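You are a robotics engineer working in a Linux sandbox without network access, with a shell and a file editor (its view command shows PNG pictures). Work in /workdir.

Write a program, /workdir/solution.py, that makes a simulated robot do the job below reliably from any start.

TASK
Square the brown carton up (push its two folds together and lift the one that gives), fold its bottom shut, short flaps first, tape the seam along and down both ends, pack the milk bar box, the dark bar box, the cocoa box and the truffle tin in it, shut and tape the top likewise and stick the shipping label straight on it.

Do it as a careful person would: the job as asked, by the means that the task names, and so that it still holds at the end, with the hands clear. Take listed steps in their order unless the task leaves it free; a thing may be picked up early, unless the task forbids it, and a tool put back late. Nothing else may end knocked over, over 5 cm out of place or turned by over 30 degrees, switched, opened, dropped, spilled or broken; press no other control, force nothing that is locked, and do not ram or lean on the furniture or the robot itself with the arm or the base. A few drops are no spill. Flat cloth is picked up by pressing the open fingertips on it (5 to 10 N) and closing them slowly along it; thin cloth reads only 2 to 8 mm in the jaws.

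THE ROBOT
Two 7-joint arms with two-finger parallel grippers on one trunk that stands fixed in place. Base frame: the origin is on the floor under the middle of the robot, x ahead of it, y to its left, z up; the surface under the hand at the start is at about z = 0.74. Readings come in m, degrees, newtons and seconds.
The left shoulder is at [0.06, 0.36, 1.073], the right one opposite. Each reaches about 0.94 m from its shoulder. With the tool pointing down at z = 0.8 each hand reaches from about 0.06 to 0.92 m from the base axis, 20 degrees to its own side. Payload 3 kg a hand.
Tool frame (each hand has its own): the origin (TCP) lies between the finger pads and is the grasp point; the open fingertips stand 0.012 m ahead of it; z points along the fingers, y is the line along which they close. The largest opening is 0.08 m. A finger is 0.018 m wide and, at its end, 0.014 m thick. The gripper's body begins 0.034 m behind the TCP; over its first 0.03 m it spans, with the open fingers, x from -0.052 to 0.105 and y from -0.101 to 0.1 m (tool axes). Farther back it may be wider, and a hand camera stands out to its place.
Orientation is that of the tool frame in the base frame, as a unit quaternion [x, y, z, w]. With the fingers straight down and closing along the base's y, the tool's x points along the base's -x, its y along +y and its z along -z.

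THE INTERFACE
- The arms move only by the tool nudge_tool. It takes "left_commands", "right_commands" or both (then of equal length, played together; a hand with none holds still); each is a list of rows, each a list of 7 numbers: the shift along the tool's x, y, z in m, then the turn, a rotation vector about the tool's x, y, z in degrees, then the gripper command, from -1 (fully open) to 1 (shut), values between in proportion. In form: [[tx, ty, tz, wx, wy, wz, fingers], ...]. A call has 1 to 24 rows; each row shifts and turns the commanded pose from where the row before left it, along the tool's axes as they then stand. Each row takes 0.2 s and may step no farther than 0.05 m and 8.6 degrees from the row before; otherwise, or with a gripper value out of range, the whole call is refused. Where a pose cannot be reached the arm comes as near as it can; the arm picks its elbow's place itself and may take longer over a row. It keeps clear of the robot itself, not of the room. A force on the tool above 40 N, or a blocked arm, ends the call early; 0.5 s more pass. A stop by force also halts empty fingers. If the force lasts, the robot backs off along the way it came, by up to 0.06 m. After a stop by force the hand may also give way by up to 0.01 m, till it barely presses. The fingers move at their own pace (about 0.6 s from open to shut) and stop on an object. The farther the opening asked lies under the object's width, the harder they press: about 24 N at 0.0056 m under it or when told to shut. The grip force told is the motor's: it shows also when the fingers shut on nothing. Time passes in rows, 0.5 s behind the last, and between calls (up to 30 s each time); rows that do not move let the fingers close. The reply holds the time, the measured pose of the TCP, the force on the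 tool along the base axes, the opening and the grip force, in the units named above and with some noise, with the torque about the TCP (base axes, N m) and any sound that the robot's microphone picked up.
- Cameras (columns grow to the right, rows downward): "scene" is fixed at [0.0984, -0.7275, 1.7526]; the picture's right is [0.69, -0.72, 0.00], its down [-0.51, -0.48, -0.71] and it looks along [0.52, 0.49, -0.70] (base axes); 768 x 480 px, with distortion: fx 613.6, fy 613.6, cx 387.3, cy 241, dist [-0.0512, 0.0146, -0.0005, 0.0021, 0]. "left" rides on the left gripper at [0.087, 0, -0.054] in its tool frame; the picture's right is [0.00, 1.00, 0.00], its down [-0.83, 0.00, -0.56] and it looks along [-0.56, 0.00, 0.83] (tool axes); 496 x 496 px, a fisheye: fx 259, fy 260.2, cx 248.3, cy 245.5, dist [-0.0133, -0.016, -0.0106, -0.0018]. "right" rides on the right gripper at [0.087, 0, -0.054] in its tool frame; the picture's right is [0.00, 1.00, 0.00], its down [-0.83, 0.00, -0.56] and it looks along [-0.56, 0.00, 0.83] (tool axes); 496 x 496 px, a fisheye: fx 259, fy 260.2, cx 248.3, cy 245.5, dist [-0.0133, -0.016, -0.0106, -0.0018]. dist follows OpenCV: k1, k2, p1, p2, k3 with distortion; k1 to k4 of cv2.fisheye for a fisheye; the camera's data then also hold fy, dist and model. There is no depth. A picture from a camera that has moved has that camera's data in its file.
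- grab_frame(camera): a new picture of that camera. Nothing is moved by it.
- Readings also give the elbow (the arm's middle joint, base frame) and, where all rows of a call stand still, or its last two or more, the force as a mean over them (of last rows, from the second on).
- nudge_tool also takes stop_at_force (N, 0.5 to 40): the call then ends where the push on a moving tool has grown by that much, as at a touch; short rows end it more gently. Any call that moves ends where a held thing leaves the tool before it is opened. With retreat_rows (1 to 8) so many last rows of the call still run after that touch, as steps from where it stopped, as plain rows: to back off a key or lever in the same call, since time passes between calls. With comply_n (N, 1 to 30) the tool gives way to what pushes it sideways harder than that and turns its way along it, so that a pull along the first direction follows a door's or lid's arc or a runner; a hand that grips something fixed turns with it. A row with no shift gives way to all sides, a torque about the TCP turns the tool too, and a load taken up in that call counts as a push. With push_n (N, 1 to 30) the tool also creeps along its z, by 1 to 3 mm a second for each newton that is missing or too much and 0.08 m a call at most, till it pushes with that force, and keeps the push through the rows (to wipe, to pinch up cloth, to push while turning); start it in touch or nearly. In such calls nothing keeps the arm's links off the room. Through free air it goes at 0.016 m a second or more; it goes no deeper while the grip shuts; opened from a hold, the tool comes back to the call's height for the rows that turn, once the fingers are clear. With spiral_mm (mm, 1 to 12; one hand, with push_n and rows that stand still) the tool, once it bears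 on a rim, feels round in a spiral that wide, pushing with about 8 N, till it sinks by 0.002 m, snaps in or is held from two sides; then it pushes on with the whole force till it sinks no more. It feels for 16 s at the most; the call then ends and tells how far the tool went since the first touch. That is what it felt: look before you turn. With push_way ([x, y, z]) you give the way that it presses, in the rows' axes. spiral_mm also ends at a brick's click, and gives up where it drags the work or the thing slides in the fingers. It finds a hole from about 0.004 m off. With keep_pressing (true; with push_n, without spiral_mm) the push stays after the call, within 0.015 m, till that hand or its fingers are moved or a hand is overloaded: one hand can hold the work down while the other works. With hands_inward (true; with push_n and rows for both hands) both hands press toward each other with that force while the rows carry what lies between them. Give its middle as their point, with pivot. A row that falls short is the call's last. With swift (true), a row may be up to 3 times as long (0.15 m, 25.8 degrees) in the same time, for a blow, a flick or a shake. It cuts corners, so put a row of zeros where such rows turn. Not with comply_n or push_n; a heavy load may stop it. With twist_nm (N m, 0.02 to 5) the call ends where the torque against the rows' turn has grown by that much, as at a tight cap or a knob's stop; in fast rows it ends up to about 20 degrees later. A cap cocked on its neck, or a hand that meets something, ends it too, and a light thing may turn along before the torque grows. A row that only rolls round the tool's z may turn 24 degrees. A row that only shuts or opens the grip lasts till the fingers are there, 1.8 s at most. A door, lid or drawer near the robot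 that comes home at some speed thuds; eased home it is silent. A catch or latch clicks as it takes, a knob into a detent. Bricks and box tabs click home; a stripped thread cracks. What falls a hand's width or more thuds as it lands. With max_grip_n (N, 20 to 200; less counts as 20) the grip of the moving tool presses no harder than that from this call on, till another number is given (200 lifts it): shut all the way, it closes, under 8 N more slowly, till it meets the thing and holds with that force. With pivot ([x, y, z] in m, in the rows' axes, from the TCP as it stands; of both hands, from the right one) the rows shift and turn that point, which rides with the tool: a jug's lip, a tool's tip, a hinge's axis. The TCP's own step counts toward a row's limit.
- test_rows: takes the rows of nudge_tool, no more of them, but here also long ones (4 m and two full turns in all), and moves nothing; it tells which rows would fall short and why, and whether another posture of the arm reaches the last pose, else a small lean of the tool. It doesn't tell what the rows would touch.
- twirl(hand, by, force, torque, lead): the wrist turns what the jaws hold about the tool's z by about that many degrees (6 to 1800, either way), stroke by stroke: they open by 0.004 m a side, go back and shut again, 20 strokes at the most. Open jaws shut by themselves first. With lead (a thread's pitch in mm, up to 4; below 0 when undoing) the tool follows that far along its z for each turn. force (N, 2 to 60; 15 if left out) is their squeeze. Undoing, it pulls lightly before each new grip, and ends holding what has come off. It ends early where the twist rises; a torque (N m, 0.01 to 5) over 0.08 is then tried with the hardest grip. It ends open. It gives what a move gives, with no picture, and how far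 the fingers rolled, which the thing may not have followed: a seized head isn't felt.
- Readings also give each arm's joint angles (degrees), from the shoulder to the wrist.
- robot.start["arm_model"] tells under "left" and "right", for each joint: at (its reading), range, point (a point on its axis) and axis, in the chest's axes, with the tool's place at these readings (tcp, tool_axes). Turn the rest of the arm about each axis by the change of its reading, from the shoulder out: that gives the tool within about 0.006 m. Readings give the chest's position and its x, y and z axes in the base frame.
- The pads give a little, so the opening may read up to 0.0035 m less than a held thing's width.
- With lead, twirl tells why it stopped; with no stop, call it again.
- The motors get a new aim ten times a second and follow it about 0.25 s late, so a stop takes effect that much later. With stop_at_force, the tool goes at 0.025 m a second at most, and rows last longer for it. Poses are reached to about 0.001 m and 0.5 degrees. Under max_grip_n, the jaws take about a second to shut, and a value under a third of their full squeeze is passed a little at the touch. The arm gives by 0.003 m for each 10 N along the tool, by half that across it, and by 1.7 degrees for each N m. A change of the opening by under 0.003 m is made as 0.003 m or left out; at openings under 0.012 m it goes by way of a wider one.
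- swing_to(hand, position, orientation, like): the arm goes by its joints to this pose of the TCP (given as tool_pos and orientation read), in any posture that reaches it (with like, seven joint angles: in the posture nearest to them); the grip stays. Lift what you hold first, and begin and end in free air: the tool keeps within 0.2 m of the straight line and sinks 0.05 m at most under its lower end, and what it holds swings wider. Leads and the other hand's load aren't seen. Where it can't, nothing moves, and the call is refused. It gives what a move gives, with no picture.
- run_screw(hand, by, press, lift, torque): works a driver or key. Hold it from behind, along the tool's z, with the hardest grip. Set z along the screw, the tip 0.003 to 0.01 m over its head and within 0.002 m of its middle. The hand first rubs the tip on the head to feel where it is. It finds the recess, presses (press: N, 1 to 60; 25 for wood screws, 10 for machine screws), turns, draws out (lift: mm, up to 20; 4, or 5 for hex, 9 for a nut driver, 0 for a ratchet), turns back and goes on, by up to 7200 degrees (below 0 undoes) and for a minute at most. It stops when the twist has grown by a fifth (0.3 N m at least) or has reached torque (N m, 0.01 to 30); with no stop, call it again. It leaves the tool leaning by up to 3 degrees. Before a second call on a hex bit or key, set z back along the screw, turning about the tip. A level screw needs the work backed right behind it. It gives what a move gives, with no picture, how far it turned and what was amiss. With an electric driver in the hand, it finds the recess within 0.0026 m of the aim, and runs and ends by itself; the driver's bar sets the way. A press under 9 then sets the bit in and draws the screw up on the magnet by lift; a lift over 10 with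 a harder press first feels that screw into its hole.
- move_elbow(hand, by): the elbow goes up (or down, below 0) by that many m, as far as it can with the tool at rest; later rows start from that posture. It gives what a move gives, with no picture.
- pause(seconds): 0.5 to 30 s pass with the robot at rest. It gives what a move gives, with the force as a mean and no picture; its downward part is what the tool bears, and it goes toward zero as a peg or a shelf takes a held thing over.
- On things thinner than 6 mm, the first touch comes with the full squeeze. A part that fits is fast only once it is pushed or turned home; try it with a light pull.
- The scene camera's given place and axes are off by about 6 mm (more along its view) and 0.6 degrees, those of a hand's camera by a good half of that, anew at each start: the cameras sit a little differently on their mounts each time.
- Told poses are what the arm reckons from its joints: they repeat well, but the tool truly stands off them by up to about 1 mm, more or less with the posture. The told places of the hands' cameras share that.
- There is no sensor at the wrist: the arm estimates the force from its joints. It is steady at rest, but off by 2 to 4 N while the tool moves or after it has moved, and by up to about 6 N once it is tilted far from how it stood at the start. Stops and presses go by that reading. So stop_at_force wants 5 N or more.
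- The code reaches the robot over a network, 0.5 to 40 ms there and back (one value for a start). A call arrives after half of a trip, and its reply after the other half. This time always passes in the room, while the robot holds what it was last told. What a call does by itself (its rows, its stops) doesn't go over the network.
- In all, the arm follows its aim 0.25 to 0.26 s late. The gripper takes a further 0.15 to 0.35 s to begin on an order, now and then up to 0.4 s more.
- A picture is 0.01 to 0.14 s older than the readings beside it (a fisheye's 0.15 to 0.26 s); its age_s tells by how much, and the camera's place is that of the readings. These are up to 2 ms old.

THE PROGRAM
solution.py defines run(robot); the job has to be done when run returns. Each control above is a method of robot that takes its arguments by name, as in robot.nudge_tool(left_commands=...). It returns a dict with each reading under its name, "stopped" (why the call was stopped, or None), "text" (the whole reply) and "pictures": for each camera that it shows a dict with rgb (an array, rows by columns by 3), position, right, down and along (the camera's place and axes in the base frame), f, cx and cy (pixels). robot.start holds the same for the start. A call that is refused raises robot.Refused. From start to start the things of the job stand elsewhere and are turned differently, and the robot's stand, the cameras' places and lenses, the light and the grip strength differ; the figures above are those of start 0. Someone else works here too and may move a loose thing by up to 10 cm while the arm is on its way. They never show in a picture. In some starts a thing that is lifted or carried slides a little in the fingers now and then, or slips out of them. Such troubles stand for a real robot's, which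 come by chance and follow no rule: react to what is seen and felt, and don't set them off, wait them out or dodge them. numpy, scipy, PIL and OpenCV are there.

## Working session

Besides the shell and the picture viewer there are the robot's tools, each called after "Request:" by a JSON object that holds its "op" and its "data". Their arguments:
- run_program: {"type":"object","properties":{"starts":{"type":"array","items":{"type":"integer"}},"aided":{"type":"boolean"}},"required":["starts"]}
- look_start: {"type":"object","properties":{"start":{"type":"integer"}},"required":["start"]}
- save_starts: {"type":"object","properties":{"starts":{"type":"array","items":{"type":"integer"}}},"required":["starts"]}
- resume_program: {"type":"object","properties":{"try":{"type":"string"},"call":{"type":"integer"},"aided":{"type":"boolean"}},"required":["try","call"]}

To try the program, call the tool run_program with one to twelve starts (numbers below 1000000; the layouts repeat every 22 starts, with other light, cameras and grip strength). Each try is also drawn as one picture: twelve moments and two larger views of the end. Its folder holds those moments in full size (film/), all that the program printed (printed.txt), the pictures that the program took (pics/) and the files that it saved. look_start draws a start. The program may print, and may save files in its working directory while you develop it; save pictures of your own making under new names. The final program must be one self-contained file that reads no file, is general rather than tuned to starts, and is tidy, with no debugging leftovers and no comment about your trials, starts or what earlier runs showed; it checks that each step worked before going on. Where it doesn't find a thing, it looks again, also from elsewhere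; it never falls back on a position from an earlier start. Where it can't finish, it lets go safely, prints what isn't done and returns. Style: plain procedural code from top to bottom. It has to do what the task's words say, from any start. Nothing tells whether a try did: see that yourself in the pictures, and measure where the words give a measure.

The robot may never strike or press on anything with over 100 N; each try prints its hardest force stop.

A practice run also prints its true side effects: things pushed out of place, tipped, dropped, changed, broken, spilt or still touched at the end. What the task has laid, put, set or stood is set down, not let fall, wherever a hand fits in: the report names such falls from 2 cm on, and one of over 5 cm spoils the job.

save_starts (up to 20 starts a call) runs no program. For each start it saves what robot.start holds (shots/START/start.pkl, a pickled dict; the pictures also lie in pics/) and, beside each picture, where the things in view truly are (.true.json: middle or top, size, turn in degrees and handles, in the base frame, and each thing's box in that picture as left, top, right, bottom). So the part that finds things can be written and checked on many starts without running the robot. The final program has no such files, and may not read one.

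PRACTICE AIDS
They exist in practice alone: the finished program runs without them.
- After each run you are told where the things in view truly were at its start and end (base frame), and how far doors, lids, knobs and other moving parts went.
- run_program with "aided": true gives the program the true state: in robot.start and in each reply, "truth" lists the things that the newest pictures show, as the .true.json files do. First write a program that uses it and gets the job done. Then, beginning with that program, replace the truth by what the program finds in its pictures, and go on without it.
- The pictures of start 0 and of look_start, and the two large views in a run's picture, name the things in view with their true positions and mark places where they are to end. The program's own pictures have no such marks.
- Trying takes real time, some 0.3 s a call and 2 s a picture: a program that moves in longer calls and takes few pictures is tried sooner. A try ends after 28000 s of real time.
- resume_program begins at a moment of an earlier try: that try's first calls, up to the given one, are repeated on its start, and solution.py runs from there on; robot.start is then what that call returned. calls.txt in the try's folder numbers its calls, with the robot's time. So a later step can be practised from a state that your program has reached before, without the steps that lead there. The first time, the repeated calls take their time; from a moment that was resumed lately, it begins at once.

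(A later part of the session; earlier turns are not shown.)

```bash
cd /workdir && sed -n 1,520p src/job.py
```

```text
# ---------------------------------------------------------------- the carton
# Its frame lies amid the walls: x along the long walls away from the robot, y to the left, z toward
# the flaps that are worked on. A flap's angle is 0 when it goes on straight from its wall, 90 when shut.

FLAT_SPOT = vec(0.65, -0.21)
LYING_PLACE = vec(0.68, -0.22, 30)
STANDING_PLACE = vec(0.67, -0.215, -45)
SHUT_PLACE = vec(0.685, -0.2, -18)
TURNED_PLACE = vec(0.65, -0.19, -5)
PACK_PLACE = vec(0.64, -0.163, -35)
CLEAR_HEIGHT = 0.1


def centre_height(floored):
    return 0.0522 if floored else 0.126


def box_frame(place=None, raised=0.0):
    box = S['box']
    return upright(box['place'] if place is None else place, TABLE + centre_height(box['floored']) + raised)


def lying_frame(place, a):
    R = rot(Z, place[2]) @ np.column_stack([-Y, Z, -X])
    return vec(place[0], place[1], TABLE) + R @ vec(0.075 * cos(a), 0.0036 + 0.075 * sin(a), 0), R


def hinge(side):
    """The middle of the hinge of the flap on the wall whose outward normal is side."""
    return side * 0.112 + Z * 0.047 if side[0] else side * 0.0767 + Z * 0.051


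def rise(*hands):
    """Take the hands up above the carton, and nearer to the trunk where the arm would be stretched."""
    tops = {hand: at_height(S['aim'][hand], max(TABLE + S['ceiling'] + 0.03, S['aim'][hand][0][2])) for hand in hands}
    for hand in hands:
        for _ in range(6):
            if solve(hand, tops[hand], reading(hand, 'joint angles'), 0) is None:
                tops[hand] = shifted(tops[hand], -0.015 * X)
    go(**{hand: [top] for hand, top in tops.items()})


def stand_by(hand):
    """Take a hand out of the other's way."""
    rise(hand)
    travel(hand, (vec(0.5, 0.4 if hand == 'left' else -0.5, 1.08), axes(-Z, Y)))


def holds(hand, width):
    return abs(reading(hand, 'finger_gap') - width) < 0.004


def release(hand):
    set_jaws(**{hand: min(0.08, reading(hand, 'finger_gap') + 0.016)})
    del S['loads'][hand]
    go_one(hand, backed(S['aim'][hand], 0.01), shifted(backed(S['aim'][hand], 0.01), 0.09 * Z))


def set_down(hand, pose):
    """Carry what a hand holds to above the pose, lower it onto the table and let go of it."""
    travel(hand, at_height(pose, max(pose[0][2] + 0.2, min(S['aim'][hand][0][2], TABLE + S['ceiling'] + 0.06))))
    go_one(hand, shifted(pose, 0.035 * Z), step=0.03)
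    go_one(hand, shifted(pose, -0.001 * Z), touch=8)
    release(hand)


def watch(what, target, find):
    """Both hands withdraw and look at the target from their own sides; if find sees nothing, from elsewhere."""
    rise(*HANDS)
    S['jaws'].update(left=0.08, right=0.08)
    apart = [max(0, 0.2 - side * (S['aim'][hand][0][1] - target[1])) * side * Y for hand, side in zip(HANDS, (1, -1))]
    go_both([shifted(S['aim'][hand], by) for hand, by in zip(HANDS, apart)])
    for bearing, tilt in ((45, 42), (70, 40), (40, 52)):
        for hand, side in zip(HANDS, (1, -1)):
            travel(hand, camera_pose(target, -side * bearing, tilt, 0.45))
        found = find([picture(hand) for hand in HANDS])
        if found is not None:
            return found
    raise Trouble('%s is not to be seen' % what)


def peer(hand, what, spots, find):
    """One hand looks down on one spot of the table after another, until find sees the thing."""
    rise(hand)
    for spot in spots:
        travel(hand, camera_pose(vec(*spot, TABLE), 0, 22, 0.4))
        found = find([picture(hand)])
        if found is not None:
            return found
    raise Trouble('%s is not to be seen' % what)


def near(seen, place, distance, degrees):
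    return seen is not None and np.linalg.norm(seen[:2] - place[:2]) < distance and abs(seen[2] - place[2]) < degrees


def look_at_carton(**expected):
    """Find the carton anew: on its side, as long as it has not been seen standing, else on its end."""
    def find(views):
        lying = S['lying'] and find_lying(views, *S['lying'])
        box = S['box'] if lying else find_box(views, S['box'])
        return box and (lying, box)

    S['box'].update(expected)
    middle = vec(0.69, -0.25) if S['lying'] else S['box']['place'][:2]
    S['lying'], S['box'] = watch('the carton', vec(*middle, TABLE + min(S['ceiling'] / 2, 0.126 - 0.06 * S['box']['floored'])), find)


def approach(pair, opening):
    """Both hands go above their poses."""
    top = TABLE + S['ceiling'] + 0.04
    S['jaws'].update(left=opening, right=opening)
    for hand, pose in reversed(list(zip(HANDS, pair))):
        travel(hand, at_height(pose, max(top, pose[0][2])))


# ---------------------------------------------------------------- squaring the carton up

def slide_flat(start, goal):
    """Drag the flat carton under the right hand's fingertips; it turns only as long as it slides, so to and fro."""
    def press(place, height):
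        return on(upright(place), (vec(0, -0.075, 0.012 + height), axes(-Z, -X)))

    stand_by('left')
    travel('right', press(start, 0.12))
    go_one('right', press(start, 0.03))
    if not go_one('right', press(start, 0.004), touch=6):
        height = S['at']['right'][0][2] - TABLE - 0.012 - 0.003
        shares = span(0, 1, 4 / max(abs(goal[2] - start[2]), 1))[1:-1]
        way = [start + (goal - start) * k + 0.012 * (-1) ** i * X for i, k in enumerate(shares)]
        go_one('right', *[press(place, height) for place in [start, *way, goal]], step=0.01, turn=2)
        log('drag', dev('right'), '%.4f' % height)  # DEV
        S['lying'] = goal, S['lying'][1]


def fold_poses(place, a, rock=0.0, apart=0.0, below=0.012, raised=0.0):
    """Fingers against the two folds of the lying carton, opened to the angle a and rocked on its corner."""
    board = 0.0036
    corner = vec(-0.11, board * max(cos(rock), cos(a - rock) if rock > 17 else 0))
    left = corner + 0.22 * vec(cos(rock), sin(rock))
    right = corner + 0.15 * vec(-cos(a - rock), sin(a - rock))
    out = board * max(sin(a - rock), sin(rock)) + apart + 0.009
    frame = upright(place, TABLE + raised)
    return [on(frame, (vec(0, left[0] + out, left[1] - board + 0.013), axes(-Z, X))),
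            on(frame, (vec(0, right[0] - out, max(0.001, right[1] - below) + 0.012), axes(-Z, -X)))]


def open_flat(flat):
    """Push the two folds together, lift the one that gives and open the carton past square."""
    def popping(a):
        left, right = fold_poses(flat, a, apart=-np.interp(a, [8, 26], [0.0165, 0.002]), below=0.007)
        return shifted(left, -0.0007 * Z), right

    def low(apart):
        left, right = fold_poses(flat, 0, apart=apart)
        return shifted(left, -0.0007 * Z), shifted(right, 0.001 * Z)

    approach(fold_poses(flat, 0, apart=0.012, raised=0.1), 0.08)
    go_both(fold_poses(flat, 0, apart=0.012, raised=0.035))
    seen = find_lying([picture(hand) for hand in HANDS], *S['lying'])
    expect(seen and near(seen[0], flat, 0.01, 3), 'the flat carton is not where it was')
    go_both(fold_poses(flat, 0, apart=0.012, raised=0.01), step=0.01)
    go_both(low(0.012), low(0), step=0.003)
    go_both(popping(2), step=0.002)
    go_both(*[popping(a) for a in span(2, 26, 1.1)])
    S['ceiling'] = 0.27
    go_both(*[fold_poses(flat, a, max(0, a - 47), -0.001) for a in span(26, 96, 3)])
    go_both(*[fold_poses(flat + (LYING_PLACE - flat) * k, 96, 49, -0.001, raised=0.003) for k in span(0, 1, 0.1)])
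    go_both(*[fold_poses(LYING_PLACE, a, max(0, a - 49), -0.001, raised=0.003) for a in span(96, 45, 3)])
    go_both(fold_poses(LYING_PLACE, 40, apart=0.015, raised=0.003))
    S['ceiling'], S['lying'] = 0.14, (LYING_PLACE, 41)


def flap_pinch(side, a, along, lean=0, bend=0):
    """Jaws on the rim of the left (side 1) or right (-1) long flap, bent outward by bend."""
    B = rot(X, -side * bend)
    root = vec(side * 0.075 * cos(a) + along, side * 0.075 * sin(a), 0.051)
    return root + B @ vec(0, side * 0.0018, 0.063), B @ rot(Y, lean) @ axes(-Z, Y)


def check_pinch(*hands):
    for hand in hands:
        expect(0.0012 < reading(hand, 'finger_gap') < 0.007, 'the %s jaws do not hold the flap' % hand)


def stand_up(place, a):
    """Take the lying carton by its upper bottom flap and stand it on its top flaps."""
    start, end = lying_frame(place, a), upright(STANDING_PLACE, TABLE + 0.126)
    pinch = flap_pinch(1, a, -0.075 * cos(a))
    entry = on(start, (pinch[0], rot(X, -12) @ pinch[1]))
    stand_by('left')
    S['jaws']['right'] = 0.05
    travel('right', shifted(backed(entry, 0.07), 0.2 * Z), like=(-37, 27, 18, 151, 129, 82, -93))
    go_one('right', backed(entry, 0.06), entry, step=0.02)
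    set_jaws(right=0)
    check_pinch('right')
    S['ceiling'] = 0.26
    way = []
    for k in span(0, 1, 0.067)[1:]:
        R = rot(Z, (STANDING_PLACE[2] + 90 - place[2]) * k) @ rot(start[1][:, 0], -90 * k) @ start[1]
        height = 0.127 * sin(90 * k) + (0.075 * sin(a) + 0.004) * cos(90 * k) + 0.012
        way.append(on(at_height((start[0] + (end[0] - start[0]) * k, R), TABLE + height), pinch))
    go_one('right', *way)
    check_pinch('right')
    go_one('right', on(end, pinch), step=0.003)
    set_jaws(right=0.03)
    S['box']['a'] = a + 9


def erect():
    """Bring the flat carton to where both hands reach its folds, open it and stand it up."""
    for _ in range(8):
        if not S['lying']:
            return
        place, a = S['lying']
        goal = vec(*FLAT_SPOT, np.clip(place[2], 5, 12))
        if a > 25:
            stand_up(place, a)
        elif near(place, goal, 0.012, 8):
            open_flat(place)
        else:
            slide_flat(place, goal)
        look_at_carton()
    raise Trouble('the carton does not come to stand')


def long_pinches(frame, a, bends=(0, 0)):
    return [on(frame, flap_pinch(side, a, -side * 0.075, -side * 22, bend)) for side, bend in zip((1, -1), bends)]


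def pinch_long_flaps():
    pair = long_pinches(box_frame(), S['box']['a'], -S['box']['flaps'][2:])
    approach([backed(pose, 0.05) for pose in pair], 0.04)
    go_both([backed(pose, 0.05) for pose in pair])
    go_both(pair, step=0.02)
    set_jaws(left=0, right=0)
    check_pinch(*HANDS)


def slide_by_flaps(place, a, bends=(0, 0), raised=0.0):
    start = S['box']['place']
    go_both(*[long_pinches(box_frame(start + (place - start) * k, raised), a, bends) for k in span(0, 1, 0.1)],
            long_pinches(box_frame(place), a, bends))
    S['box']['place'] = place


def splay_long_flaps(bends):
    """Bend the pinched flaps outward, so that they stay out of the way, and let go of them."""
    frame, a = box_frame(), S['box']['a']
    start, rest = -S['box']['flaps'][2:], 0.556 * (bends - 10)
    go_both(*[long_pinches(frame, a, start + (bends - start) * k) for k in span(0, 1, 0.08)])
    go_both(*[long_pinches(frame, a, bends + (rest - bends) * k) for k in span(0, 1, 0.2)])
    S['box']['flaps'][2:] = -rest
    release_flaps()


def release_flaps():
    set_jaws(left=0.04, right=0.04)
    go_both([backed(S['aim'][hand], 0.05) for hand in HANDS])


def set_square():
    """Fold the walls past square, so that they spring back to it, and bring the carton to where it is shut."""
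    pinch_long_flaps()
    frame = box_frame(raised=0.004)
    go_both(*[long_pinches(frame, a) for a in span(S['box']['a'], 135, 3)])
    call('pause', seconds=5)
    go_both(*[long_pinches(frame, a) for a in span(135, 89, 4)])
    S['box']['a'] = 89
    slide_by_flaps(SHUT_PLACE, 89, raised=0.004)
    check_pinch(*HANDS)
    splay_long_flaps(vec(62, 62))
    look_at_carton()
    expect(abs(S['box']['a'] - 90) < 7, 'the carton is not square')


# ---------------------------------------------------------------- folding the flaps

def flap_push(side, angle, lean, radius, out=0.0, face=1):
    """Fingers, leaning outward, against a flap's outer (1) or inner (-1) face, or its rim where that comes first."""
    along, normal = cos(angle) * Z - sin(angle) * side, face * (cos(angle) * side + sin(angle) * Z)
    z, x = -cos(lean) * Z - sin(lean) * side, cos(lean) * side - sin(lean) * Z
    if face * (angle + lean) < 0:
        tip = hinge(side) + 0.075 * along + 0.0018 * normal + face * 0.009 * x + (0.075 - radius) * z
    else:
        tip = hinge(side) + radius * along + normal * (0.0018 + 0.009 * abs(x @ normal))
    return on(box_frame(), (tip - 0.012 * z + face * out * side, axes(z, np.cross(z, x))))


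def fold_short_flaps():
    """Both hands crease the short flaps well past shut, so that they stay low."""
    def pair(angle, out=0.0):
        radius = np.interp(angle, [30, 130], [0.06, 0.044])
        return [flap_push(-X, angle, np.interp(angle, [-20, 20], [10, 22]), radius, out), flap_push(X, angle, 0, radius, out)]

    start = min(S['box']['flaps'][:2].min(), -5)
    approach(pair(start, 0.012), 0.05)
    go_both(pair(start, 0.012), step=0.02)
    go_both(*[pair(angle) for angle in span(start, 135, 5)])
    go_both(*[pair(angle) for angle in span(135, 55, 10)])
    look_at_carton(flaps=np.r_[65, 65, S['box']['flaps'][2:]])
    expect(S['box']['flaps'][:2].min() > 18, 'a short flap stands up')


def fold_long_flaps():
    """The right hand holds the short flaps down while the left folds its long flap; then the right folds its own."""
    def push(side, angle, out=0.0):
        pose = flap_push(side, angle, np.interp(angle, [-10, 70], [10, 30]), np.interp(angle, [45, 120], [0.058, 0.03]), out)
        return shifted(pose, -0.025 * box_frame()[1][:, 0])

    def hold(height):
        return on(box_frame(), (vec(0, -0.05, height + 0.012), axes(-Z, -X)))

    left, right = np.minimum(S['box']['flaps'][2:], -10)
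    approach([push(Y, left, 0.015), hold(0.14)], 0.06)
    S['jaws']['right'] = 0.08
    go_both([push(Y, left, 0.015), hold(0.09)], step=0.02)
    go_one('right', hold(0.044), step=0.01)
    go_one('left', *[push(Y, angle) for angle in span(left, 90, 5)], shifted(push(Y, 90), -0.002 * Z))
    above = at_height(push(-Y, right, 0.025), hold(0.14)[0][2])
    go_one('right', hold(0.14), above, push(-Y, right, 0.025), step=0.03)
    go_one('right', *[push(-Y, angle) for angle in span(right, 90, 5)])
    call('pause', seconds=2)
    go_both(*[(push(Y, angle), push(-Y, angle)) for angle in span(90, 30, 10)], (push(Y, 30, 0.04), push(-Y, 30, 0.04)))
    look_at_carton(flaps=vec(85, 85, 48, 48))
    expect(S['box']['flaps'][2:].min() > 33, 'a long flap stands up')
    S['bare'] = set(range(18))


# ---------------------------------------------------------------- taping
# The gun's frame: x toward its nose, y toward the roll's side, z along the roller's axle.

GUN_GRASP = vec(-0.037, -0.016, 0.002), axes(vec(sin(16), 0, -cos(16)), Y)
GUN_POSTURE = (-10, 32, 9, 93, 85, 61, 46)
GUN_PARKING = vec(0.7, -0.63, 0)
CORNER = 0.012 * math.pi / 2
SEAM = 0.2272
END_STRETCHES = np.array([(0.006, 0.015), (0.026, 0.036), (0.044, 0.049)])


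def gun_frame(place, face=1):
    if face > 0:
        return upright(place, TABLE + 0.029)
    return on(upright(place, TABLE + 0.027), (np.zeros(3), rot(Y, -4) @ rot(X, 180)))


def gun_grasp(place):
    return on(gun_frame(place), GUN_GRASP)


def look_at_gun():
    spots = [(0.75, -0.6), (0.8, -0.42), (0.75, -0.75), (0.86, -0.25), (0.62, -0.5)]
    if S['gun']:
        spots.insert(0, np.clip(S['gun'][0][:2], (0.62, -0.75), (0.84, -0.25)))
    S['gun'] = peer('right', 'the tape gun', spots, lambda views: find_gun(views, S['gun']))


def is_free(pose):
    """Can the right hand get down to this pose, clear of the carton?"""
    points = placed(pose, hand_points(0.05))
    carton = [] if S['lying'] else [(upright(S['box']['place']), vec(0.12, 0.085, 2 * centre_height(S['box']['floored'])))]
    return clearance(points, carton) > 0.005 and all(posture('right', backed(pose, by), 0.4) is not None for by in (0, 0.12))


def grip_gun(grasp):
    """Shut the right jaws on the gun's handle by this grasp; False if it is not where it was, or is not caught."""
    place, face = S['gun']
    pose = on(gun_frame(place, face), grasp)
    S['jaws']['right'] = 0.05
    travel('right', at_height(backed(pose, 0.12), max(S['aim']['right'][0][2], TABLE + 0.15)))
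    go_one('right', backed(pose, 0.12), backed(pose, 0.05))
    seen = find_gun([picture('right')], S['gun'])
    if seen and near(seen[0], place, 0.008, 4):
        S['gun'], pose = seen, on(gun_frame(seen[0], face), grasp)
        if go_one('right', backed(pose, 0.04), pose, touch=10):
            set_jaws(right=0)
            log('gun grip', dev('right'))  # DEV
            if holds('right', 0.0215):
                S['loads']['right'] = pose
                return True
            set_jaws(right=0.05)
    go_one('right', backed(S['aim']['right'], 0.06))
    return False


def right_gun():
    """Lift a gun that lies amiss by its butt, so that it swings down between the pads, and lay it down on its plate."""
    place, face = S['gun']
    frame = gun_frame(place, face)
    options = [(way, pitch) for pitch in (0, 25, -25) for way in (face, -face)]
    grasps = [(vec(-0.138, -0.016, 0.002 * face), axes(vec(sin(pitch), 0, -face * cos(pitch)), way * Y)) for way, pitch in options]
    free = [(way, grasp) for (way, _), grasp in zip(options, grasps)
            if is_free(on(frame, grasp)) and posture('right', shifted(on(frame, grasp), 0.32 * Z), 0.4) is not None]
    expect(free, 'the tape gun lies where it cannot be taken')
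    way, grasp = free[0]
    if grip_gun(grasp):
        end = gun_frame(GUN_PARKING)
        arc = [on(end, (vec(0.152 - 0.29 * cos(a), -0.016, 0.29 * sin(a) + 0.002), axes(vec(sin(a / 3), 0, -cos(a / 3)), way * Y)))
               for a in span(80, 0, 3)]
        go_one('right', shifted(S['aim']['right'], 0.32 * Z), step=0.02)
        hang_off()  # DEV
        travel('right', at_height(arc[0], S['aim']['right'][0][2]))
        hang_off()  # DEV
        for part in (arc[:5], arc[5:10], arc[10:-2]):  # DEV
            go_one('right', *part, step=0.02); hang_off()  # DEV
        go_one('right', *arc[-2:], touch=10)
        hang_off()  # DEV
        S['gun'] = GUN_PARKING, 1
        release('right')


def take_gun():
    for _ in range(5):
        place, face = S['gun']
        if face < 0 or not is_free(gun_grasp(place)):
            right_gun()
        elif grip_gun(GUN_GRASP):
            S.setdefault('gun_home', S['gun'][0])
            go_one('right', shifted(S['aim']['right'], 0.03 * Z), step=0.01)
            go_one('right', shifted(S['aim']['right'], 0.12 * Z), step=0.02)
            expect(holds('right', 0.0215), 'the tape gun has slipped')
            return
        look_at_gun()
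    raise Trouble('the tape gun could not be taken')


def lay_gun(place):
    set_down('right', gun_grasp(place))
    S['gun'] = place, 1
    look_at_gun()
    expect(near(S['gun'][0], place, 0.03, 20), 'the tape gun does not lie where it should')


def roller_pose(run, slope, press):
    """The hand's pose with the roller pressed on the seam, run from the far top edge, the nose down by slope."""
    radius = 0.012 - press
    far, near = np.clip(run / CORNER, 0, 1) * 90, np.clip((run - CORNER - SEAM) / CORNER, 0, 1) * 90
    along = np.clip(run - CORNER, 0, SEAM)
    down = max(-run, run - 2 * CORNER - SEAM, 0)
    roller = vec(SEAM / 2 - along + radius * cos(far + near), 0, 0.0528 - down + radius * sin(far + near))
    R = rot(Y, slope) @ rot(X, 90)
    return on(on(box_frame(), (roller - R @ vec(0.1415, -0.0505, 0), R)), GUN_GRASP)


def roll_on(stretch, start, end, slope, press, most, more):
    """Roll over a stretch, and again with more press until its tape is heard to run; returns the press to go on with."""
    for trial in np.arange(press, most + 1e-4, more):
        S['heard'] = ''
        go_one('right', roller_pose(start, slope, trial), roller_pose(end, slope, trial), step=0.004)
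        S['bare'] -= set(range(stretch, stretch + S['heard'].count('rip')))
        if stretch not in S['bare']:
            S.setdefault('rolls', []).append('%.0f%s' % (trial * 1000, '*' * (S['heard'].count('rip') - 1) + 'S' * ('snap' in S['heard'])))  # DEV
            return trial
    S.setdefault('rolls', []).append('-')  # DEV
    return press


def tape_seam():
    """The left hand holds the flaps shut while the right runs the gun up the far wall, along the seam and down."""
    frame = box_frame()

    def end_hold(height):
        return on(frame, (vec(-0.08, 0, height) + rot(Y, -25) @ vec(0, 0, 0.0158), rot(Y, -25) @ axes(-Z, Y)))

    def side_hold(height, out=0.05):
        R = rot(X, -35) @ axes(-Z, X)
        return on(frame, (vec(-0.03, out, height + 0.005) - 0.012 * R[:, 2], R))

    take_gun()
    ready = roller_pose(-0.049, 78, -0.025)
    aside = shifted(ready, frame[1] @ vec(-0.03, -0.2, 0.04))
    go_one('right', at_height(S['aim']['right'], TABLE + 0.27))
    travel('right', aside, like=GUN_POSTURE)
    S['jaws']['left'] = 0.06
    travel('left', end_hold(0.15))
    go_one('left', end_hold(0.11))
    go_one('left', end_hold(0.052), step=0.008)
    S['jaws']['left'] = 0.03
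    go_one('left', end_hold(0.052), end_hold(0.047), step=0.001)
    log('hold', dev('left'))  # DEV
    go_one('right', shifted(ready, frame[1] @ vec(0, -0.1, 0)), ready, step=0.03)
    settle('right')
    gun_off()  # DEV
    press = 0.006
    for i, (start, end) in enumerate(reversed(END_STRETCHES)):
        press = roll_on(i, -end, -start, 78, press, 0.024, 0.003)
    go_one('right', *[roller_pose(run, 78, -0.001) for run in span(-0.004, CORNER + 0.002, 0.003)], step=0.004)
    press = 0.001
    marks = CORNER + np.linspace(0, SEAM, 13)
    for i, (start, end) in enumerate(zip(marks, marks[1:])):
        press = roll_on(3 + i, start + 0.005, end - 0.005, 70, press, 0.0115, 0.0015)
        if i == 3:
            go_one('left', end_hold(0.075), step=0.01)
            S['jaws']['left'] = 0.06
            go_one('left', shifted(end_hold(0.08), 0.1 * frame[1][:, 1]), side_hold(0.08, 0.09), side_hold(0.06))
            go_one('left', side_hold(0.043), step=0.004)
            log('side hold', dev('left'))  # DEV
    edge = CORNER + SEAM
    go_one('right', *[roller_pose(edge - 0.004, slope, -0.002) for slope in span(70, 6, 4)])
    go_one('right', *[roller_pose(run, 6, -0.002) for run in span(edge, edge + CORNER + 0.003, 0.003)])
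    press = 0.002
    for i, (start, end) in enumerate(edge + CORNER + END_STRETCHES):
        press = roll_on(15 + i, start, end, 6, press, 0.016, 0.002)
    gun_off()  # DEV
    S['heard'] = ''
    end -= 0.004
    go_one('right', *[roller_pose(end, slope, 0.003) for slope in span(6, 30, 4)])
    for slope in span(34, 58, 4):
        go_one('right', roller_pose(end, slope, 0.003), turn=4)
        if 'snap' in S['heard']:
            break
    log('cut', slope, S['heard'], ' '.join(S.pop('rolls')))  # DEV
    away = roller_pose(end, slope, -0.02)
    go_one('right', away, shifted(away, 0.08 * Z), step=0.02)
    go_one('left', side_hold(0.07), step=0.01)
    stand_by('left')
    go_one('right', shifted(roller_pose(edge, 70, -0.06), frame[1] @ vec(0.05, -0.2, 0)))
    lay_gun(S['gun_home'] if S['box']['floored'] else S['gun'][0])
```

```bash
cd /workdir && sed -n 520,1000p src/job.py
```

```text
    lay_gun(S['gun_home'] if S['box']['floored'] else S['gun'][0])
    look_at_carton(flaps=vec(90, 90, 90, 90))
    S['bare'] = S['bare'] & {0, 1, 2} | bare_stretches(picture('left'))
    expect(not S['bare'] and S['box']['flaps'][2:].min() > 75, 'the tape does not hold all along')


# ---------------------------------------------------------------- turning the carton over

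def turn_over():
    """Clamp the long walls between both hands' fingertips and roll the carton onto its taped bottom."""
    start = S['box']['place']

    def clamp(angle, press=0.004, lift=0.02, tilt=None):
        place = start + (TURNED_PLACE - start) * angle / 180
        height = 0.1136 * sin(angle) + max(0.126 * cos(angle), -0.053 * cos(angle)) + lift
        frame = on(upright(place, TABLE + height), (np.zeros(3), rot(Y, angle)))
        tilt = np.interp(angle, [20, 160], [10, -10]) if tilt is None else tilt
        pair = []
        for side in (1, -1):
            z, x = -side * cos(tilt) * Y - sin(tilt) * Z, side * sin(tilt) * Y - cos(tilt) * Z
            edge = 0.009 * np.sign(tilt)
            tip = vec(0, side * (0.0785 - press), edge - 0.008) + edge * x
            pair.append(on(frame, (tip - 0.012 * z, axes(z, np.cross(z, x)))))
        return pair

    wide = clamp(0, -0.03, 0)
    S['jaws'].update(left=0.08, right=0.08)
    for hand, pose, like in zip(HANDS, wide, ((18, 60, 13, 66, 61, 68, -119), (-9, 22, 2, 128, 89, 61, -147))):
        travel(hand, shifted(backed(pose, 0.02), 0.2 * Z), like=like)
    go_both(wide)
    go_both(clamp(0, lift=0), step=0.004)
    log('clamp', dev('left'), dev('right'))  # DEV
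    go_both(clamp(0), step=0.005)
    go_both(*[clamp(angle) for angle in span(0, 180, 4.5)])
    go_both(*[clamp(180, tilt=tilt) for tilt in span(-10, -25, 2)])
    go_both(clamp(180, lift=0.001, tilt=-25), step=0.004)
    go_both(clamp(180, -0.02, 0.001, -25), step=0.005)
    go_both([backed(S['aim'][hand], 0.04) for hand in HANDS])
    S['ceiling'] = 0.2
    look_at_carton(place=TURNED_PLACE, floored=True, flaps=vec(0, 0, 0, 0))
    expect(near(S['box']['place'], TURNED_PLACE, 0.035, 9), 'the carton has not come along')


def open_top():
    """Bring the carton to where the left hand can fill it and bend its top flaps outward."""
    def pair(angle, out=0.0):
        return [flap_push(side, angle, lean, 0.055, out, -1) for side, lean in ((-X, 22), (X, 0))]

    pinch_long_flaps()
    slide_by_flaps(PACK_PLACE, S['box']['a'])
    splay_long_flaps(vec(62, 80))
    look_at_carton()
    approach(pair(0, 0.012), 0.05)
    go_both(pair(0, 0.012), step=0.02)
    go_both(*[pair(angle) for angle in span(0, -90, 6)])
    go_both(*[pair(angle) for angle in span(-90, -30, 10)])
    look_at_carton(flaps=np.r_[-44, -44, S['box']['flaps'][2:]])
    expect(S['box']['flaps'].max() < -18, 'a top flap is in the way')


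# ---------------------------------------------------------------- the goods

GOOD_TINTS = {'milk bar box': 'green', 'dark bar box': 'blue', 'cocoa box': 'orange', 'truffle tin': 'red'}
GOODS = tuple(GOOD_TINTS)
# How each is packed: the grasp's pitch and place on it, then its place, droop and roll in the carton.
PACKING = {'milk bar box': (29, -0.021, 0.034, vec(0.061, -0.016, 0.0072), 13, 18),
           'dark bar box': (29, -0.021, 0.034, vec(-0.061, -0.016, 0.0072), 13, -18),
           'cocoa box': (34, -0.031, 0.034, vec(0, -0.011, 0.0036), 24, 0),
           'truffle tin': (20, 0.0, 0.031, vec(0, -0.007, 0.0396), 0, 0)}


def half_size(name):
    return vec(0.0285, 0.0285, 0.0185) if 'tin' in name else vec(0.045, 0.026, 0.018)


def block(low, high, pitch=0.012):
    """Points all over the faces of a block."""
    grid = np.stack(np.meshgrid(*[span(a, b, pitch) for a, b in zip(low, high)]), -1).reshape(-1, 3)
    return grid[((grid == low) | (grid == high)).any(1)]


def hand_points(opening):
    parts = [block((-0.02, -0.101, -0.1), (0.02, 0.101, -0.034), 0.02), block((-0.052, -0.016, -0.078), (-0.028, 0.016, -0.042)),
             block((0.069, -0.013, -0.082), (0.105, 0.013, -0.048)), block((-0.045, -0.045, -0.2), (0.045, 0.045, -0.107), 0.03)]
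    for z in span(-0.034, 0.012, 0.008):
        out = opening / 2 + np.interp(z, [-0.02, -0.006, 0.012], [0.026, 0.017, 0.014])
        parts.append([(x, side * y, z) for x in (-0.01, 0.01) for y in (opening / 2, out) for side in (1, -1)])
    return np.vstack(parts)


def clearance(points, solids):
    """The least distance of the points from the solids, each a frame with half sizes."""
    least = 1.0
    for (p, R), half in solids:
        over = np.abs((points - p) @ R) - half
        least = min(least, (np.linalg.norm(np.maximum(over, 0), axis=1) + np.minimum(over.max(1), 0)).min())
    return least


def solids_near(name, goods, carton):
    """What the hand has to keep clear of at a good: the other goods, the feeder and the open carton."""
    solids = [(upright(place, TABLE + 0.018), half_size(other)) for other, place in goods.items() if other != name]
    label = upright(S['label'])
    solids += [(shifted(label, label[1] @ vec(0.026, 0, 0.0375)), vec(0.06, 0.06, 0.0375)),
               (shifted(label, 0.07 * Z), vec(0.06, 0.04, 0.008))]
    if carton is not None:
        frame = upright(carton)
        solids += [(shifted(frame, 0.053 * Z), vec(0.114, 0.079, 0.053)),
                   (shifted(frame, 0.138 * Z), vec(0.112, 0.116, 0.034)), (shifted(frame, 0.13 * Z), vec(0.168, 0.076, 0.03))]
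    return solids


def grasp_on(pitch, along, height, roll=0, yaw=0):
    return on((np.zeros(3), rot(Z, yaw)), (vec(along, 0, height), rot(X, roll) @ rot(Y, -pitch) @ np.diag([1.0, -1, -1])))


def grasp_yaws(name):
    return range(0, 360, 20 if 'tin' in name else 180)


def packing_grasps(name):
    return [grasp_on(*PACKING[name][:3], yaw=yaw) for yaw in grasp_yaws(name)]


def moving_grasps(name):
    return [grasp_on(pitch, along, height, roll, yaw) for height, roll in ((0.027, 0), (0.034, 0), (0.034, 9), (0.034, -9))
            for pitch in (0, 25) for along in ((0,) if 'tin' in name else (0, -0.02, 0.02)) for yaw in grasp_yaws(name)]


def grasp_room(name, pose, solids):
    points = hand_points(2 * half_size(name)[1] + 0.016) @ pose[1].T + pose[0]
    return clearance(np.vstack([points, points + 0.04 * Z, points + 0.09 * Z]), solids)


def best_grasp(name, place, grasps, solids, margin=0.0):
    """The grasp with the most room and the least twist of the wrist that the left arm reaches, or None."""
    poses = [on(upright(place), grasp) for grasp in grasps]
    rooms = [min(grasp_room(name, pose, solids), 0.012) for pose in poses]
    for i in sorted(range(len(grasps)), key=lambda i: (-rooms[i], abs(natural('left', poses[i])[6] + 30) // 50)):
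        if rooms[i] > 0.003 + margin and all(posture('left', shifted(poses[i], up * Z), 1 + 30 * margin) is not None for up in (0, 0.22)):
            return grasps[i]
    return None


def outline(name, place):
    half = half_size(name)
    frame = upright(place)
    return block((-half[0], -half[1], 0.017), (half[0], half[1], 0.019)) @ frame[1].T + frame[0]


def lies_well(name, goods, margin=0.0):
    """Is this good out of the way of the work on the carton, and can it be taken for packing?"""
    return (outline(name, goods[name])[:, 1].min() > 2 * margin
            and best_grasp(name, goods[name], packing_grasps(name), solids_near(name, goods, PACK_PLACE), margin) is not None)


def obstacles(name, carton):
    """What a good has to keep clear of: the carton, flat while its place is None, and all that the hand has to."""
    flat = [(on(upright(S['lying'][0]), (vec(0, -0.075, 0.018), np.eye(3))), vec(0.127, 0.185, 0.02))] if carton is None else []
    return solids_near(name, S['goods'], carton) + flat


def fits(name, place, solids, gap):
    points, (front, left) = outline(name, place), S['edges']
    return points[:, 0].min() > front + 0.01 and points[:, 1].max() < left - 0.01 and clearance(points, solids) > gap


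def free_place(name, grasp, carton):
    """The nearest place where this good, held by this grasp, can be set down and lies well."""
    goods, (front, left) = S['goods'], S['edges']
    solids = obstacles(name, carton)
    others = [other for other in goods if other != name and lies_well(other, goods)]
    places = [vec(x, y, goods[name][2] + yaw) for x in span(front + 0.04, 0.86, 0.025) for y in span(0.06, left - 0.04, 0.025)
              for yaw in range(-150, 181, 30)]
    for place in sorted(places, key=lambda p: np.linalg.norm(p[:2] - goods[name][:2]) + 4e-4 * abs(p[2] - goods[name][2])):
        after = {**goods, name: place}
        if (fits(name, place, solids, 0.02) and grasp_room(name, on(upright(place), grasp), solids) > 0.005
                and lies_well(name, after, 0.007) and best_grasp(name, place, [grasp], solids) is not None
                and all(lies_well(other, after) for other in others)):
            return place
    return None


def slide_out(name, carton):
    """Drag a good that the jaws cannot get round, under the fingertips, to where they can."""
    start, solids = S['goods'][name], obstacles(name, carton)
    gap = min(0.006, clearance(outline(name, start), solids) - 0.001)
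    points = hand_points(0.02)
    presses = [grasp_on(0, 0, 0.048, yaw=yaw) for yaw in (90, 270)]
    for far in span(0.03, 0.12, 0.015):
        for bearing in range(0, 360, 20):
            way = [start + k * vec(cos(bearing), sin(bearing), 0) for k in span(0, far, 0.015)]
            if not all(fits(name, place, solids, gap) for place in way[1:]):
                continue
            if grasp_room_at_best(name, way[-1], solids) < 0.01:
                continue
            for press in presses:
                poses = [on(upright(place), press) for place in way]
                if (all(clearance(points @ R.T + p, solids) > 0.003 for p, R in poses)
                        and all(posture('left', pose) is not None for pose in (poses[0], poses[-1]))):
                    log('slide', name, start, '->', way[-1])  # DEV
                    S['jaws']['left'] = 0.02
                    travel('left', at_height(poses[0], TABLE + S['ceiling'] + 0.06))
                    go_one('left', shifted(poses[0], 0.015 * Z), step=0.03)
                    if not go_one('left', shifted(poses[0], -0.008 * Z), touch=6):
                        height = S['at']['left'][0][2] - 0.003
                        go_one('left', at_height(poses[0], height), at_height(poses[-1], height), step=0.008)
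                    S['goods'][name] = way[-1]
                    look_at_goods(name)
                    return True
    return False


def grasp_room_at_best(name, place, solids):
    grasp = best_grasp(name, place, moving_grasps(name), solids)
    return 0 if grasp is None else grasp_room(name, on(upright(place), grasp), solids)


def take_good(name, grasp):
    """Lift a good off the table; False if it is not where it was, or is not caught."""
    width = 2 * half_size(name)[1]
    pose = on(upright(S['goods'][name]), grasp)
    S['jaws']['left'] = width + 0.016
    travel('left', at_height(pose, TABLE + S['ceiling'] + 0.06))
    go_one('left', shifted(pose, 0.04 * Z), step=0.03)
    seen = find_good([picture('left')], name, S['goods'][name])
    if near(seen, S['goods'][name], 0.008, 6):
        pose = on(upright(seen), grasp)
        if go_one('left', shifted(pose, 0.03 * Z), pose, touch=8):
            set_jaws(left=0)
            if holds('left', width):
                S['loads']['left'] = pose
                rise('left')
                expect(holds('left', width), 'the %s has slipped' % name)
                return True
            set_jaws(left=width + 0.016)
    log('missed', name, dev('left'))  # DEV
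    return False


def move_good(name, carton=None):
    """Set a good down where it lies well; False if there is no way to do so now."""
    grasp = best_grasp(name, S['goods'][name], moving_grasps(name), obstacles(name, carton))
    place = None if grasp is None else free_place(name, grasp, carton)
    log('move', name, S['goods'][name], '->', place)  # DEV
    if place is None:
        return False
    if take_good(name, grasp):
        S['goods'][name] = place
        set_down('left', on(upright(place), grasp))
    look_at_goods(name)
    return True


def look_at_goods(*needed):
    """Find the goods on the table anew, from more than one place if the needed ones do not show at once."""
    def find(views):
        for name in unseen[:]:
            place = find_good(views, name, S['goods'][name])
            if place is not None:
                S['goods'][name] = place
                unseen.remove(name)
        return None if set(needed) & set(unseen) else True

    unseen = list(S['goods'])
    peer('left', ' or '.join('the ' + name for name in needed), [(0.71, 0.12), (0.73, 0.28), (0.8, 0.02), (0.62, 0.05)], find)


def make_room():
    """Move the goods that lie where the carton is worked on, or too near to be taken beside it."""
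    look_at_goods(*GOODS)
    for _ in range(8):
        astray = [name for name in GOODS if not lies_well(name, S['goods'])]
        if not any(move_good(name) for name in astray) and not any(slide_out(name, None) for name in astray):
            break
    log('astray', astray)  # DEV
    if S['gun'][0][1] > -0.575:
        take_gun()
        lay_gun(vec(S['gun'][0][0], -0.63, 0))
    look_at_carton()


def packing_pose(name, raised):
    """The hand's pose with the good at its place in the carton; raised, it is nearer the middle and more upright."""
    pitch, along, height, spot, droop, roll = PACKING[name]
    lowest = half_size(name)[0] * sin(droop) + half_size(name)[1] * abs(sin(roll)) * cos(droop)
    spot = spot * vec(np.interp(raised, [0.01, 0.04, 0.15], [1, 0.9, 0.6]), 1, 1) + (lowest + raised - 0.0522) * Z
    R = rot(Z, -90) @ rot(Y, np.interp(raised, [0.06, 0.15], [droop, 5])) @ rot(X, np.interp(raised, [0.04, 0.15], [roll, max(roll, 3)]))
    return on(on(box_frame(), (spot, R)), grasp_on(pitch, along, height))


def stow(name):
    """Lower the good that the left hand holds into the carton."""
    above = at_height(packing_pose(name, 0.15), TABLE + 0.235)
    travel('left', (vec(0.62, 0.1, TABLE + 0.3), above[1]))
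    go_one('left', above)
    find_grasp(picture('left'), name, grasp_on(*PACKING[name][:3])); held_off(name)  # DEV
    expect(holds('left', 2 * half_size(name)[1]), 'the %s has slipped' % name)
    go_one('left', packing_pose(name, 0.06), step=0.02)
    ok = go_one('left', packing_pose(name, 0.04), packing_pose(name, 0.01), packing_pose(name, -0.001), touch=7)
    high = S['at']['left'][0][2] - packing_pose(name, 0)[0][2]
    picture('left'); log('placed', name, ok, '%.1f' % (high * 1e3), dev('left'), TRUTH[name]['centre'], TRUTH[name]['tilt']); held_off(name)  # DEV
    expect(high < 0.014, 'the %s does not go down' % name)
    set_jaws(left=2 * half_size(name)[1] + 0.01)
    go_one('left', packing_pose(name, 0.04), packing_pose(name, 0.06), above, step=0.03)
    del S['loads']['left']


def lies_inside(name):
    travel('left', camera_pose(box_frame()[0], 40, 20, 0.31))
    view = picture('left')
    log('inside', name, ['%.3f' % share_inside(view, other) for other in GOODS], TRUTH[name]['centre'], TRUTH[name]['tilt'])  # DEV
    return share_inside(view, name) > 0.03


def pack(name):
    for _ in range(6):
        if name in S['lifted'] and lies_inside(name):
            del S['goods'][name]
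            look_at_carton()
            return
        look_at_goods(name)
        carton = S['box']['place']
        grasp = best_grasp(name, S['goods'][name], packing_grasps(name), solids_near(name, S['goods'], carton))
        if grasp is None:
            expect(move_good(name, carton) or slide_out(name, carton), 'the %s lies where it cannot be taken' % name)
        elif take_good(name, grasp):
            S['lifted'].add(name)
            stow(name)
    raise Trouble('the %s could not be packed' % name)


# ---------------------------------------------------------------- the label

def label_pinch(frame, along, up, pitch):
    """The left hand's pose at the near end of the label, whose frame is given, pitched down toward it."""
    return on(frame, (vec(along, 0, up), axes(vec(cos(pitch), 0, -sin(pitch)), vec(sin(pitch), 0, cos(pitch)))))


def look_at_label():
    S['label'] = peer('left', 'the label', [(0.82, 0.1), (0.82, 0.25), (0.8, -0.02)], lambda views: find_label(views, S['label']))


def take_label():
    """Pinch the end that hangs over the feeder and peel the label off."""
    look_at_label()
    frame = upright(S['label'], TABLE + 0.075)
    S['jaws']['left'] = 0.03
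    travel('left', label_pinch(frame, -0.13, 0.2, 40), like=(45, 25, -35, 118, -25, 0, -45))
    go_one('left', label_pinch(frame, -0.09, 0.007, 40))
    settle('left')
    go_one('left', label_pinch(frame, -0.051, 0.007, 40), step=0.01)
    S['jaws']['left'] = 0.018
    go_one('left', label_pinch(frame, -0.041, 0.02, 40), step=0.002)
    set_jaws(left=0)
    go_one('left', label_pinch(frame, -0.036, 0.067, 40), label_pinch(frame, -0.03, 0.12, 40), step=0.005)
    go_one('left', label_pinch(frame, -0.06, 0.17, 40))


def stick_label():
    """Lay the label along the left long flap, pin its far end, let go of the near one and press all of it on."""
    def dab(along, height, lean=0):
        R = rot(Y, lean) @ axes(-Z, -Y)
        return on(frame, (vec(along, 0, height + 0.009 * sin(lean)) - 0.012 * R[:, 2], R))

    take_label()
    frame = on(box_frame(), (vec(0, 0.036, 0.0528), np.eye(3)))
    go_one('left', label_pinch(frame, -0.011, 0.13, 40))
    settle('left')
    go_one('left', *[label_pinch(frame, *way) for way in ((-0.011, 0.08, 40), (-0.028, 0.06, 45), (-0.039, 0.033, 50))], step=0.005)
    S['jaws']['right'] = 0.04
    travel('right', shifted(dab(0.05, 0.1, 10), -0.2 * frame[1][:, 1]))
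    go_one('right', dab(0.06, 0.05, 12), dab(0.04, 0.01, 12), step=0.03)
    go_one('right', dab(0.04, -0.005, 12), step=0.003)
    set_jaws(left=0.02)
    go_one('left', label_pinch(frame, -0.055, 0.033, 50), step=0.004)
    go_one('left', label_pinch(frame, -0.09, 0.04, 50), step=0.004)
    go_one('left', shifted(label_pinch(frame, -0.1, 0.06, 50), 0.2 * frame[1][:, 1]))
    stand_by('left')
    go_one('right', dab(0.04, 0.008, 12), dab(0.03, 0.03))
    for along in span(0.028, -0.046, 0.019):
        go_one('right', dab(along, 0.012), dab(along, -0.005), dab(along, -0.005), dab(along, 0.012), step=0.004)
    place = vec(*frame[0][:2], S['box']['place'][2])
    seen = watch('the label on the carton', frame[0], lambda views: find_stuck_label(views, place))
    log('label', seen - place, 'q%.2f' % S['support'], TRUTH['shipping label']['centre'], TRUTH['shipping label']['yaw'], TRUTH['shipping label']['foot_top_z'])  # DEV
    expect(near(seen, place, 0.02, 8), 'the label is not straight')


# ---------------------------------------------------------------- the job

def survey():
    """Each hand looks round from above its side of the table, to check its camera and to find the things."""
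    go(**{hand: [at_height(S['aim'][hand], 1.08)] for hand in HANDS})
    views = {hand: [] for hand in HANDS}
    for hand, side, point in (('right', -1, vec(0.62, -0.42, 1.13)), ('left', 1, vec(0.62, 0.12, 1.13))):
        for bearing, tilt in ((0, 12), (60, 30), (-60, 30), (0, 42)):
            travel(hand, camera_pose(point, side * bearing, tilt, 0))
            views[hand].append(picture(hand))
        calibrate(views[hand], [])
    lying, S['gun'] = find_lying(views['right'] + views['left'], None, 2), find_gun(views['right'])
    S['goods'] = {name: find_good(views['left'], name) for name in GOODS}
    flat = 'board', lambda x: lying_shape(np.r_[x, 1.5]), lying and lying[0]
    calibrate(views['right'], [flat, ('red', gun_shape(1), S['gun'] and S['gun'][0])])
    calibrate(views['left'], [flat] + [(GOOD_TINTS[name], good_shape(name), S['goods'][name]) for name in GOODS])
    S['lying'], S['edges'], S['label'] = lying or S['lying'], find_edges(views['left']), find_label(views['left'])
    if lying is None:
        look_at_carton()
    if S['gun'] is None:
        look_at_gun()
    if S['label'] is None:
        look_at_label()


def bring_back():
    pinch_long_flaps()
    slide_by_flaps(SHUT_PLACE, S['box']['a'], -S['box']['flaps'][2:])
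    release_flaps()
    look_at_carton()
    expect(near(S['box']['place'], SHUT_PLACE, 0.015, 6), 'the carton has not come along')


def let_go():
    """After a mishap: take both hands clear of the work, and set down what they still carry."""
    for hand in HANDS:
        pose = S['aim'][hand]
        if hand in S['loads']:
            go_one(hand, shifted(pose, 0.06 * Z), step=0.02)
        elif pose[0][2] < TABLE + S['ceiling'] + 0.03:
            set_jaws(**{hand: S['jaws'][hand] or 0.04})
            go_one(hand, backed(pose, 0.03), step=0.02)
    rise(*HANDS)
    for hand, pose in list(S['loads'].items()):
        if reading(hand, 'finger_gap') > 0.01:
            stand_by('left' if hand == 'right' else 'right')
            go_one(hand, shifted(S['aim'][hand], (pose[0][1] - S['aim'][hand][0][1]) * 0.6 * Y))
            set_down(hand, pose)
    S['loads'] = {}


def attempt(step, *arguments):
    """Do a step; where it goes wrong, let go, look at the carton anew and try again."""
    for last in (False, False, False, True):
        try:
            return step(*arguments)
        except Trouble as trouble:
            print('%s: %s' % (step.__name__, trouble))
            dev_trouble()  # DEV
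            had_gun = 'right' in S['loads']
            let_go()
            expect(not last, trouble)
            look_at_carton()
            if had_gun:
                look_at_gun()


def run(robot):
    S.update(robot=robot, chest=vec(*robot.start['chest position']), at={}, heard='', jaws=dict(left=0.08, right=0.08), loads={},
             mounts={hand: (np.zeros(3), np.eye(3)) for hand in HANDS}, ceiling=0.08, lifted=set(), lying=(None, 2),
             box={'place': STANDING_PLACE, 'a': 50, 'floored': False, 'flaps': np.zeros(4)})
    robot.start.setdefault('arm_model', MODEL)  # DEV
    S['model'] = {hand: {key: np.array(value) for key, value in robot.start['arm_model'][hand].items()} for hand in HANDS}
    note(robot.start)
    S['aim'] = dict(S['at'])
    job = [('finding the things', survey), ('making room', make_room),
           ('opening the carton', erect), ('squaring it up', set_square),
           ('folding the short bottom flaps', fold_short_flaps), ('folding the long bottom flaps', fold_long_flaps),
           ('taping the bottom', tape_seam), ('turning the carton over', turn_over), ('opening its top', open_top),
           *[('packing the ' + name, pack, name) for name in GOODS],
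           ('folding the short top flaps', fold_short_flaps), ('sliding the carton back', bring_back),
           ('folding the long top flaps', fold_long_flaps), ('taping the top', tape_seam), ('sticking the label on', stick_label)]
    for i, (_, *step) in enumerate(job):
        if not dev_step(i, job): continue  # DEV
        try:
            attempt(*step)
        except Trouble as trouble:
            print('Stopped, since %s. Not done: %s.' % (trouble, ', '.join(what for what, *_ in job[i:])))
            return
    dev_step(len(job), job)  # DEV
    print('The carton is packed, taped and labelled.')
```

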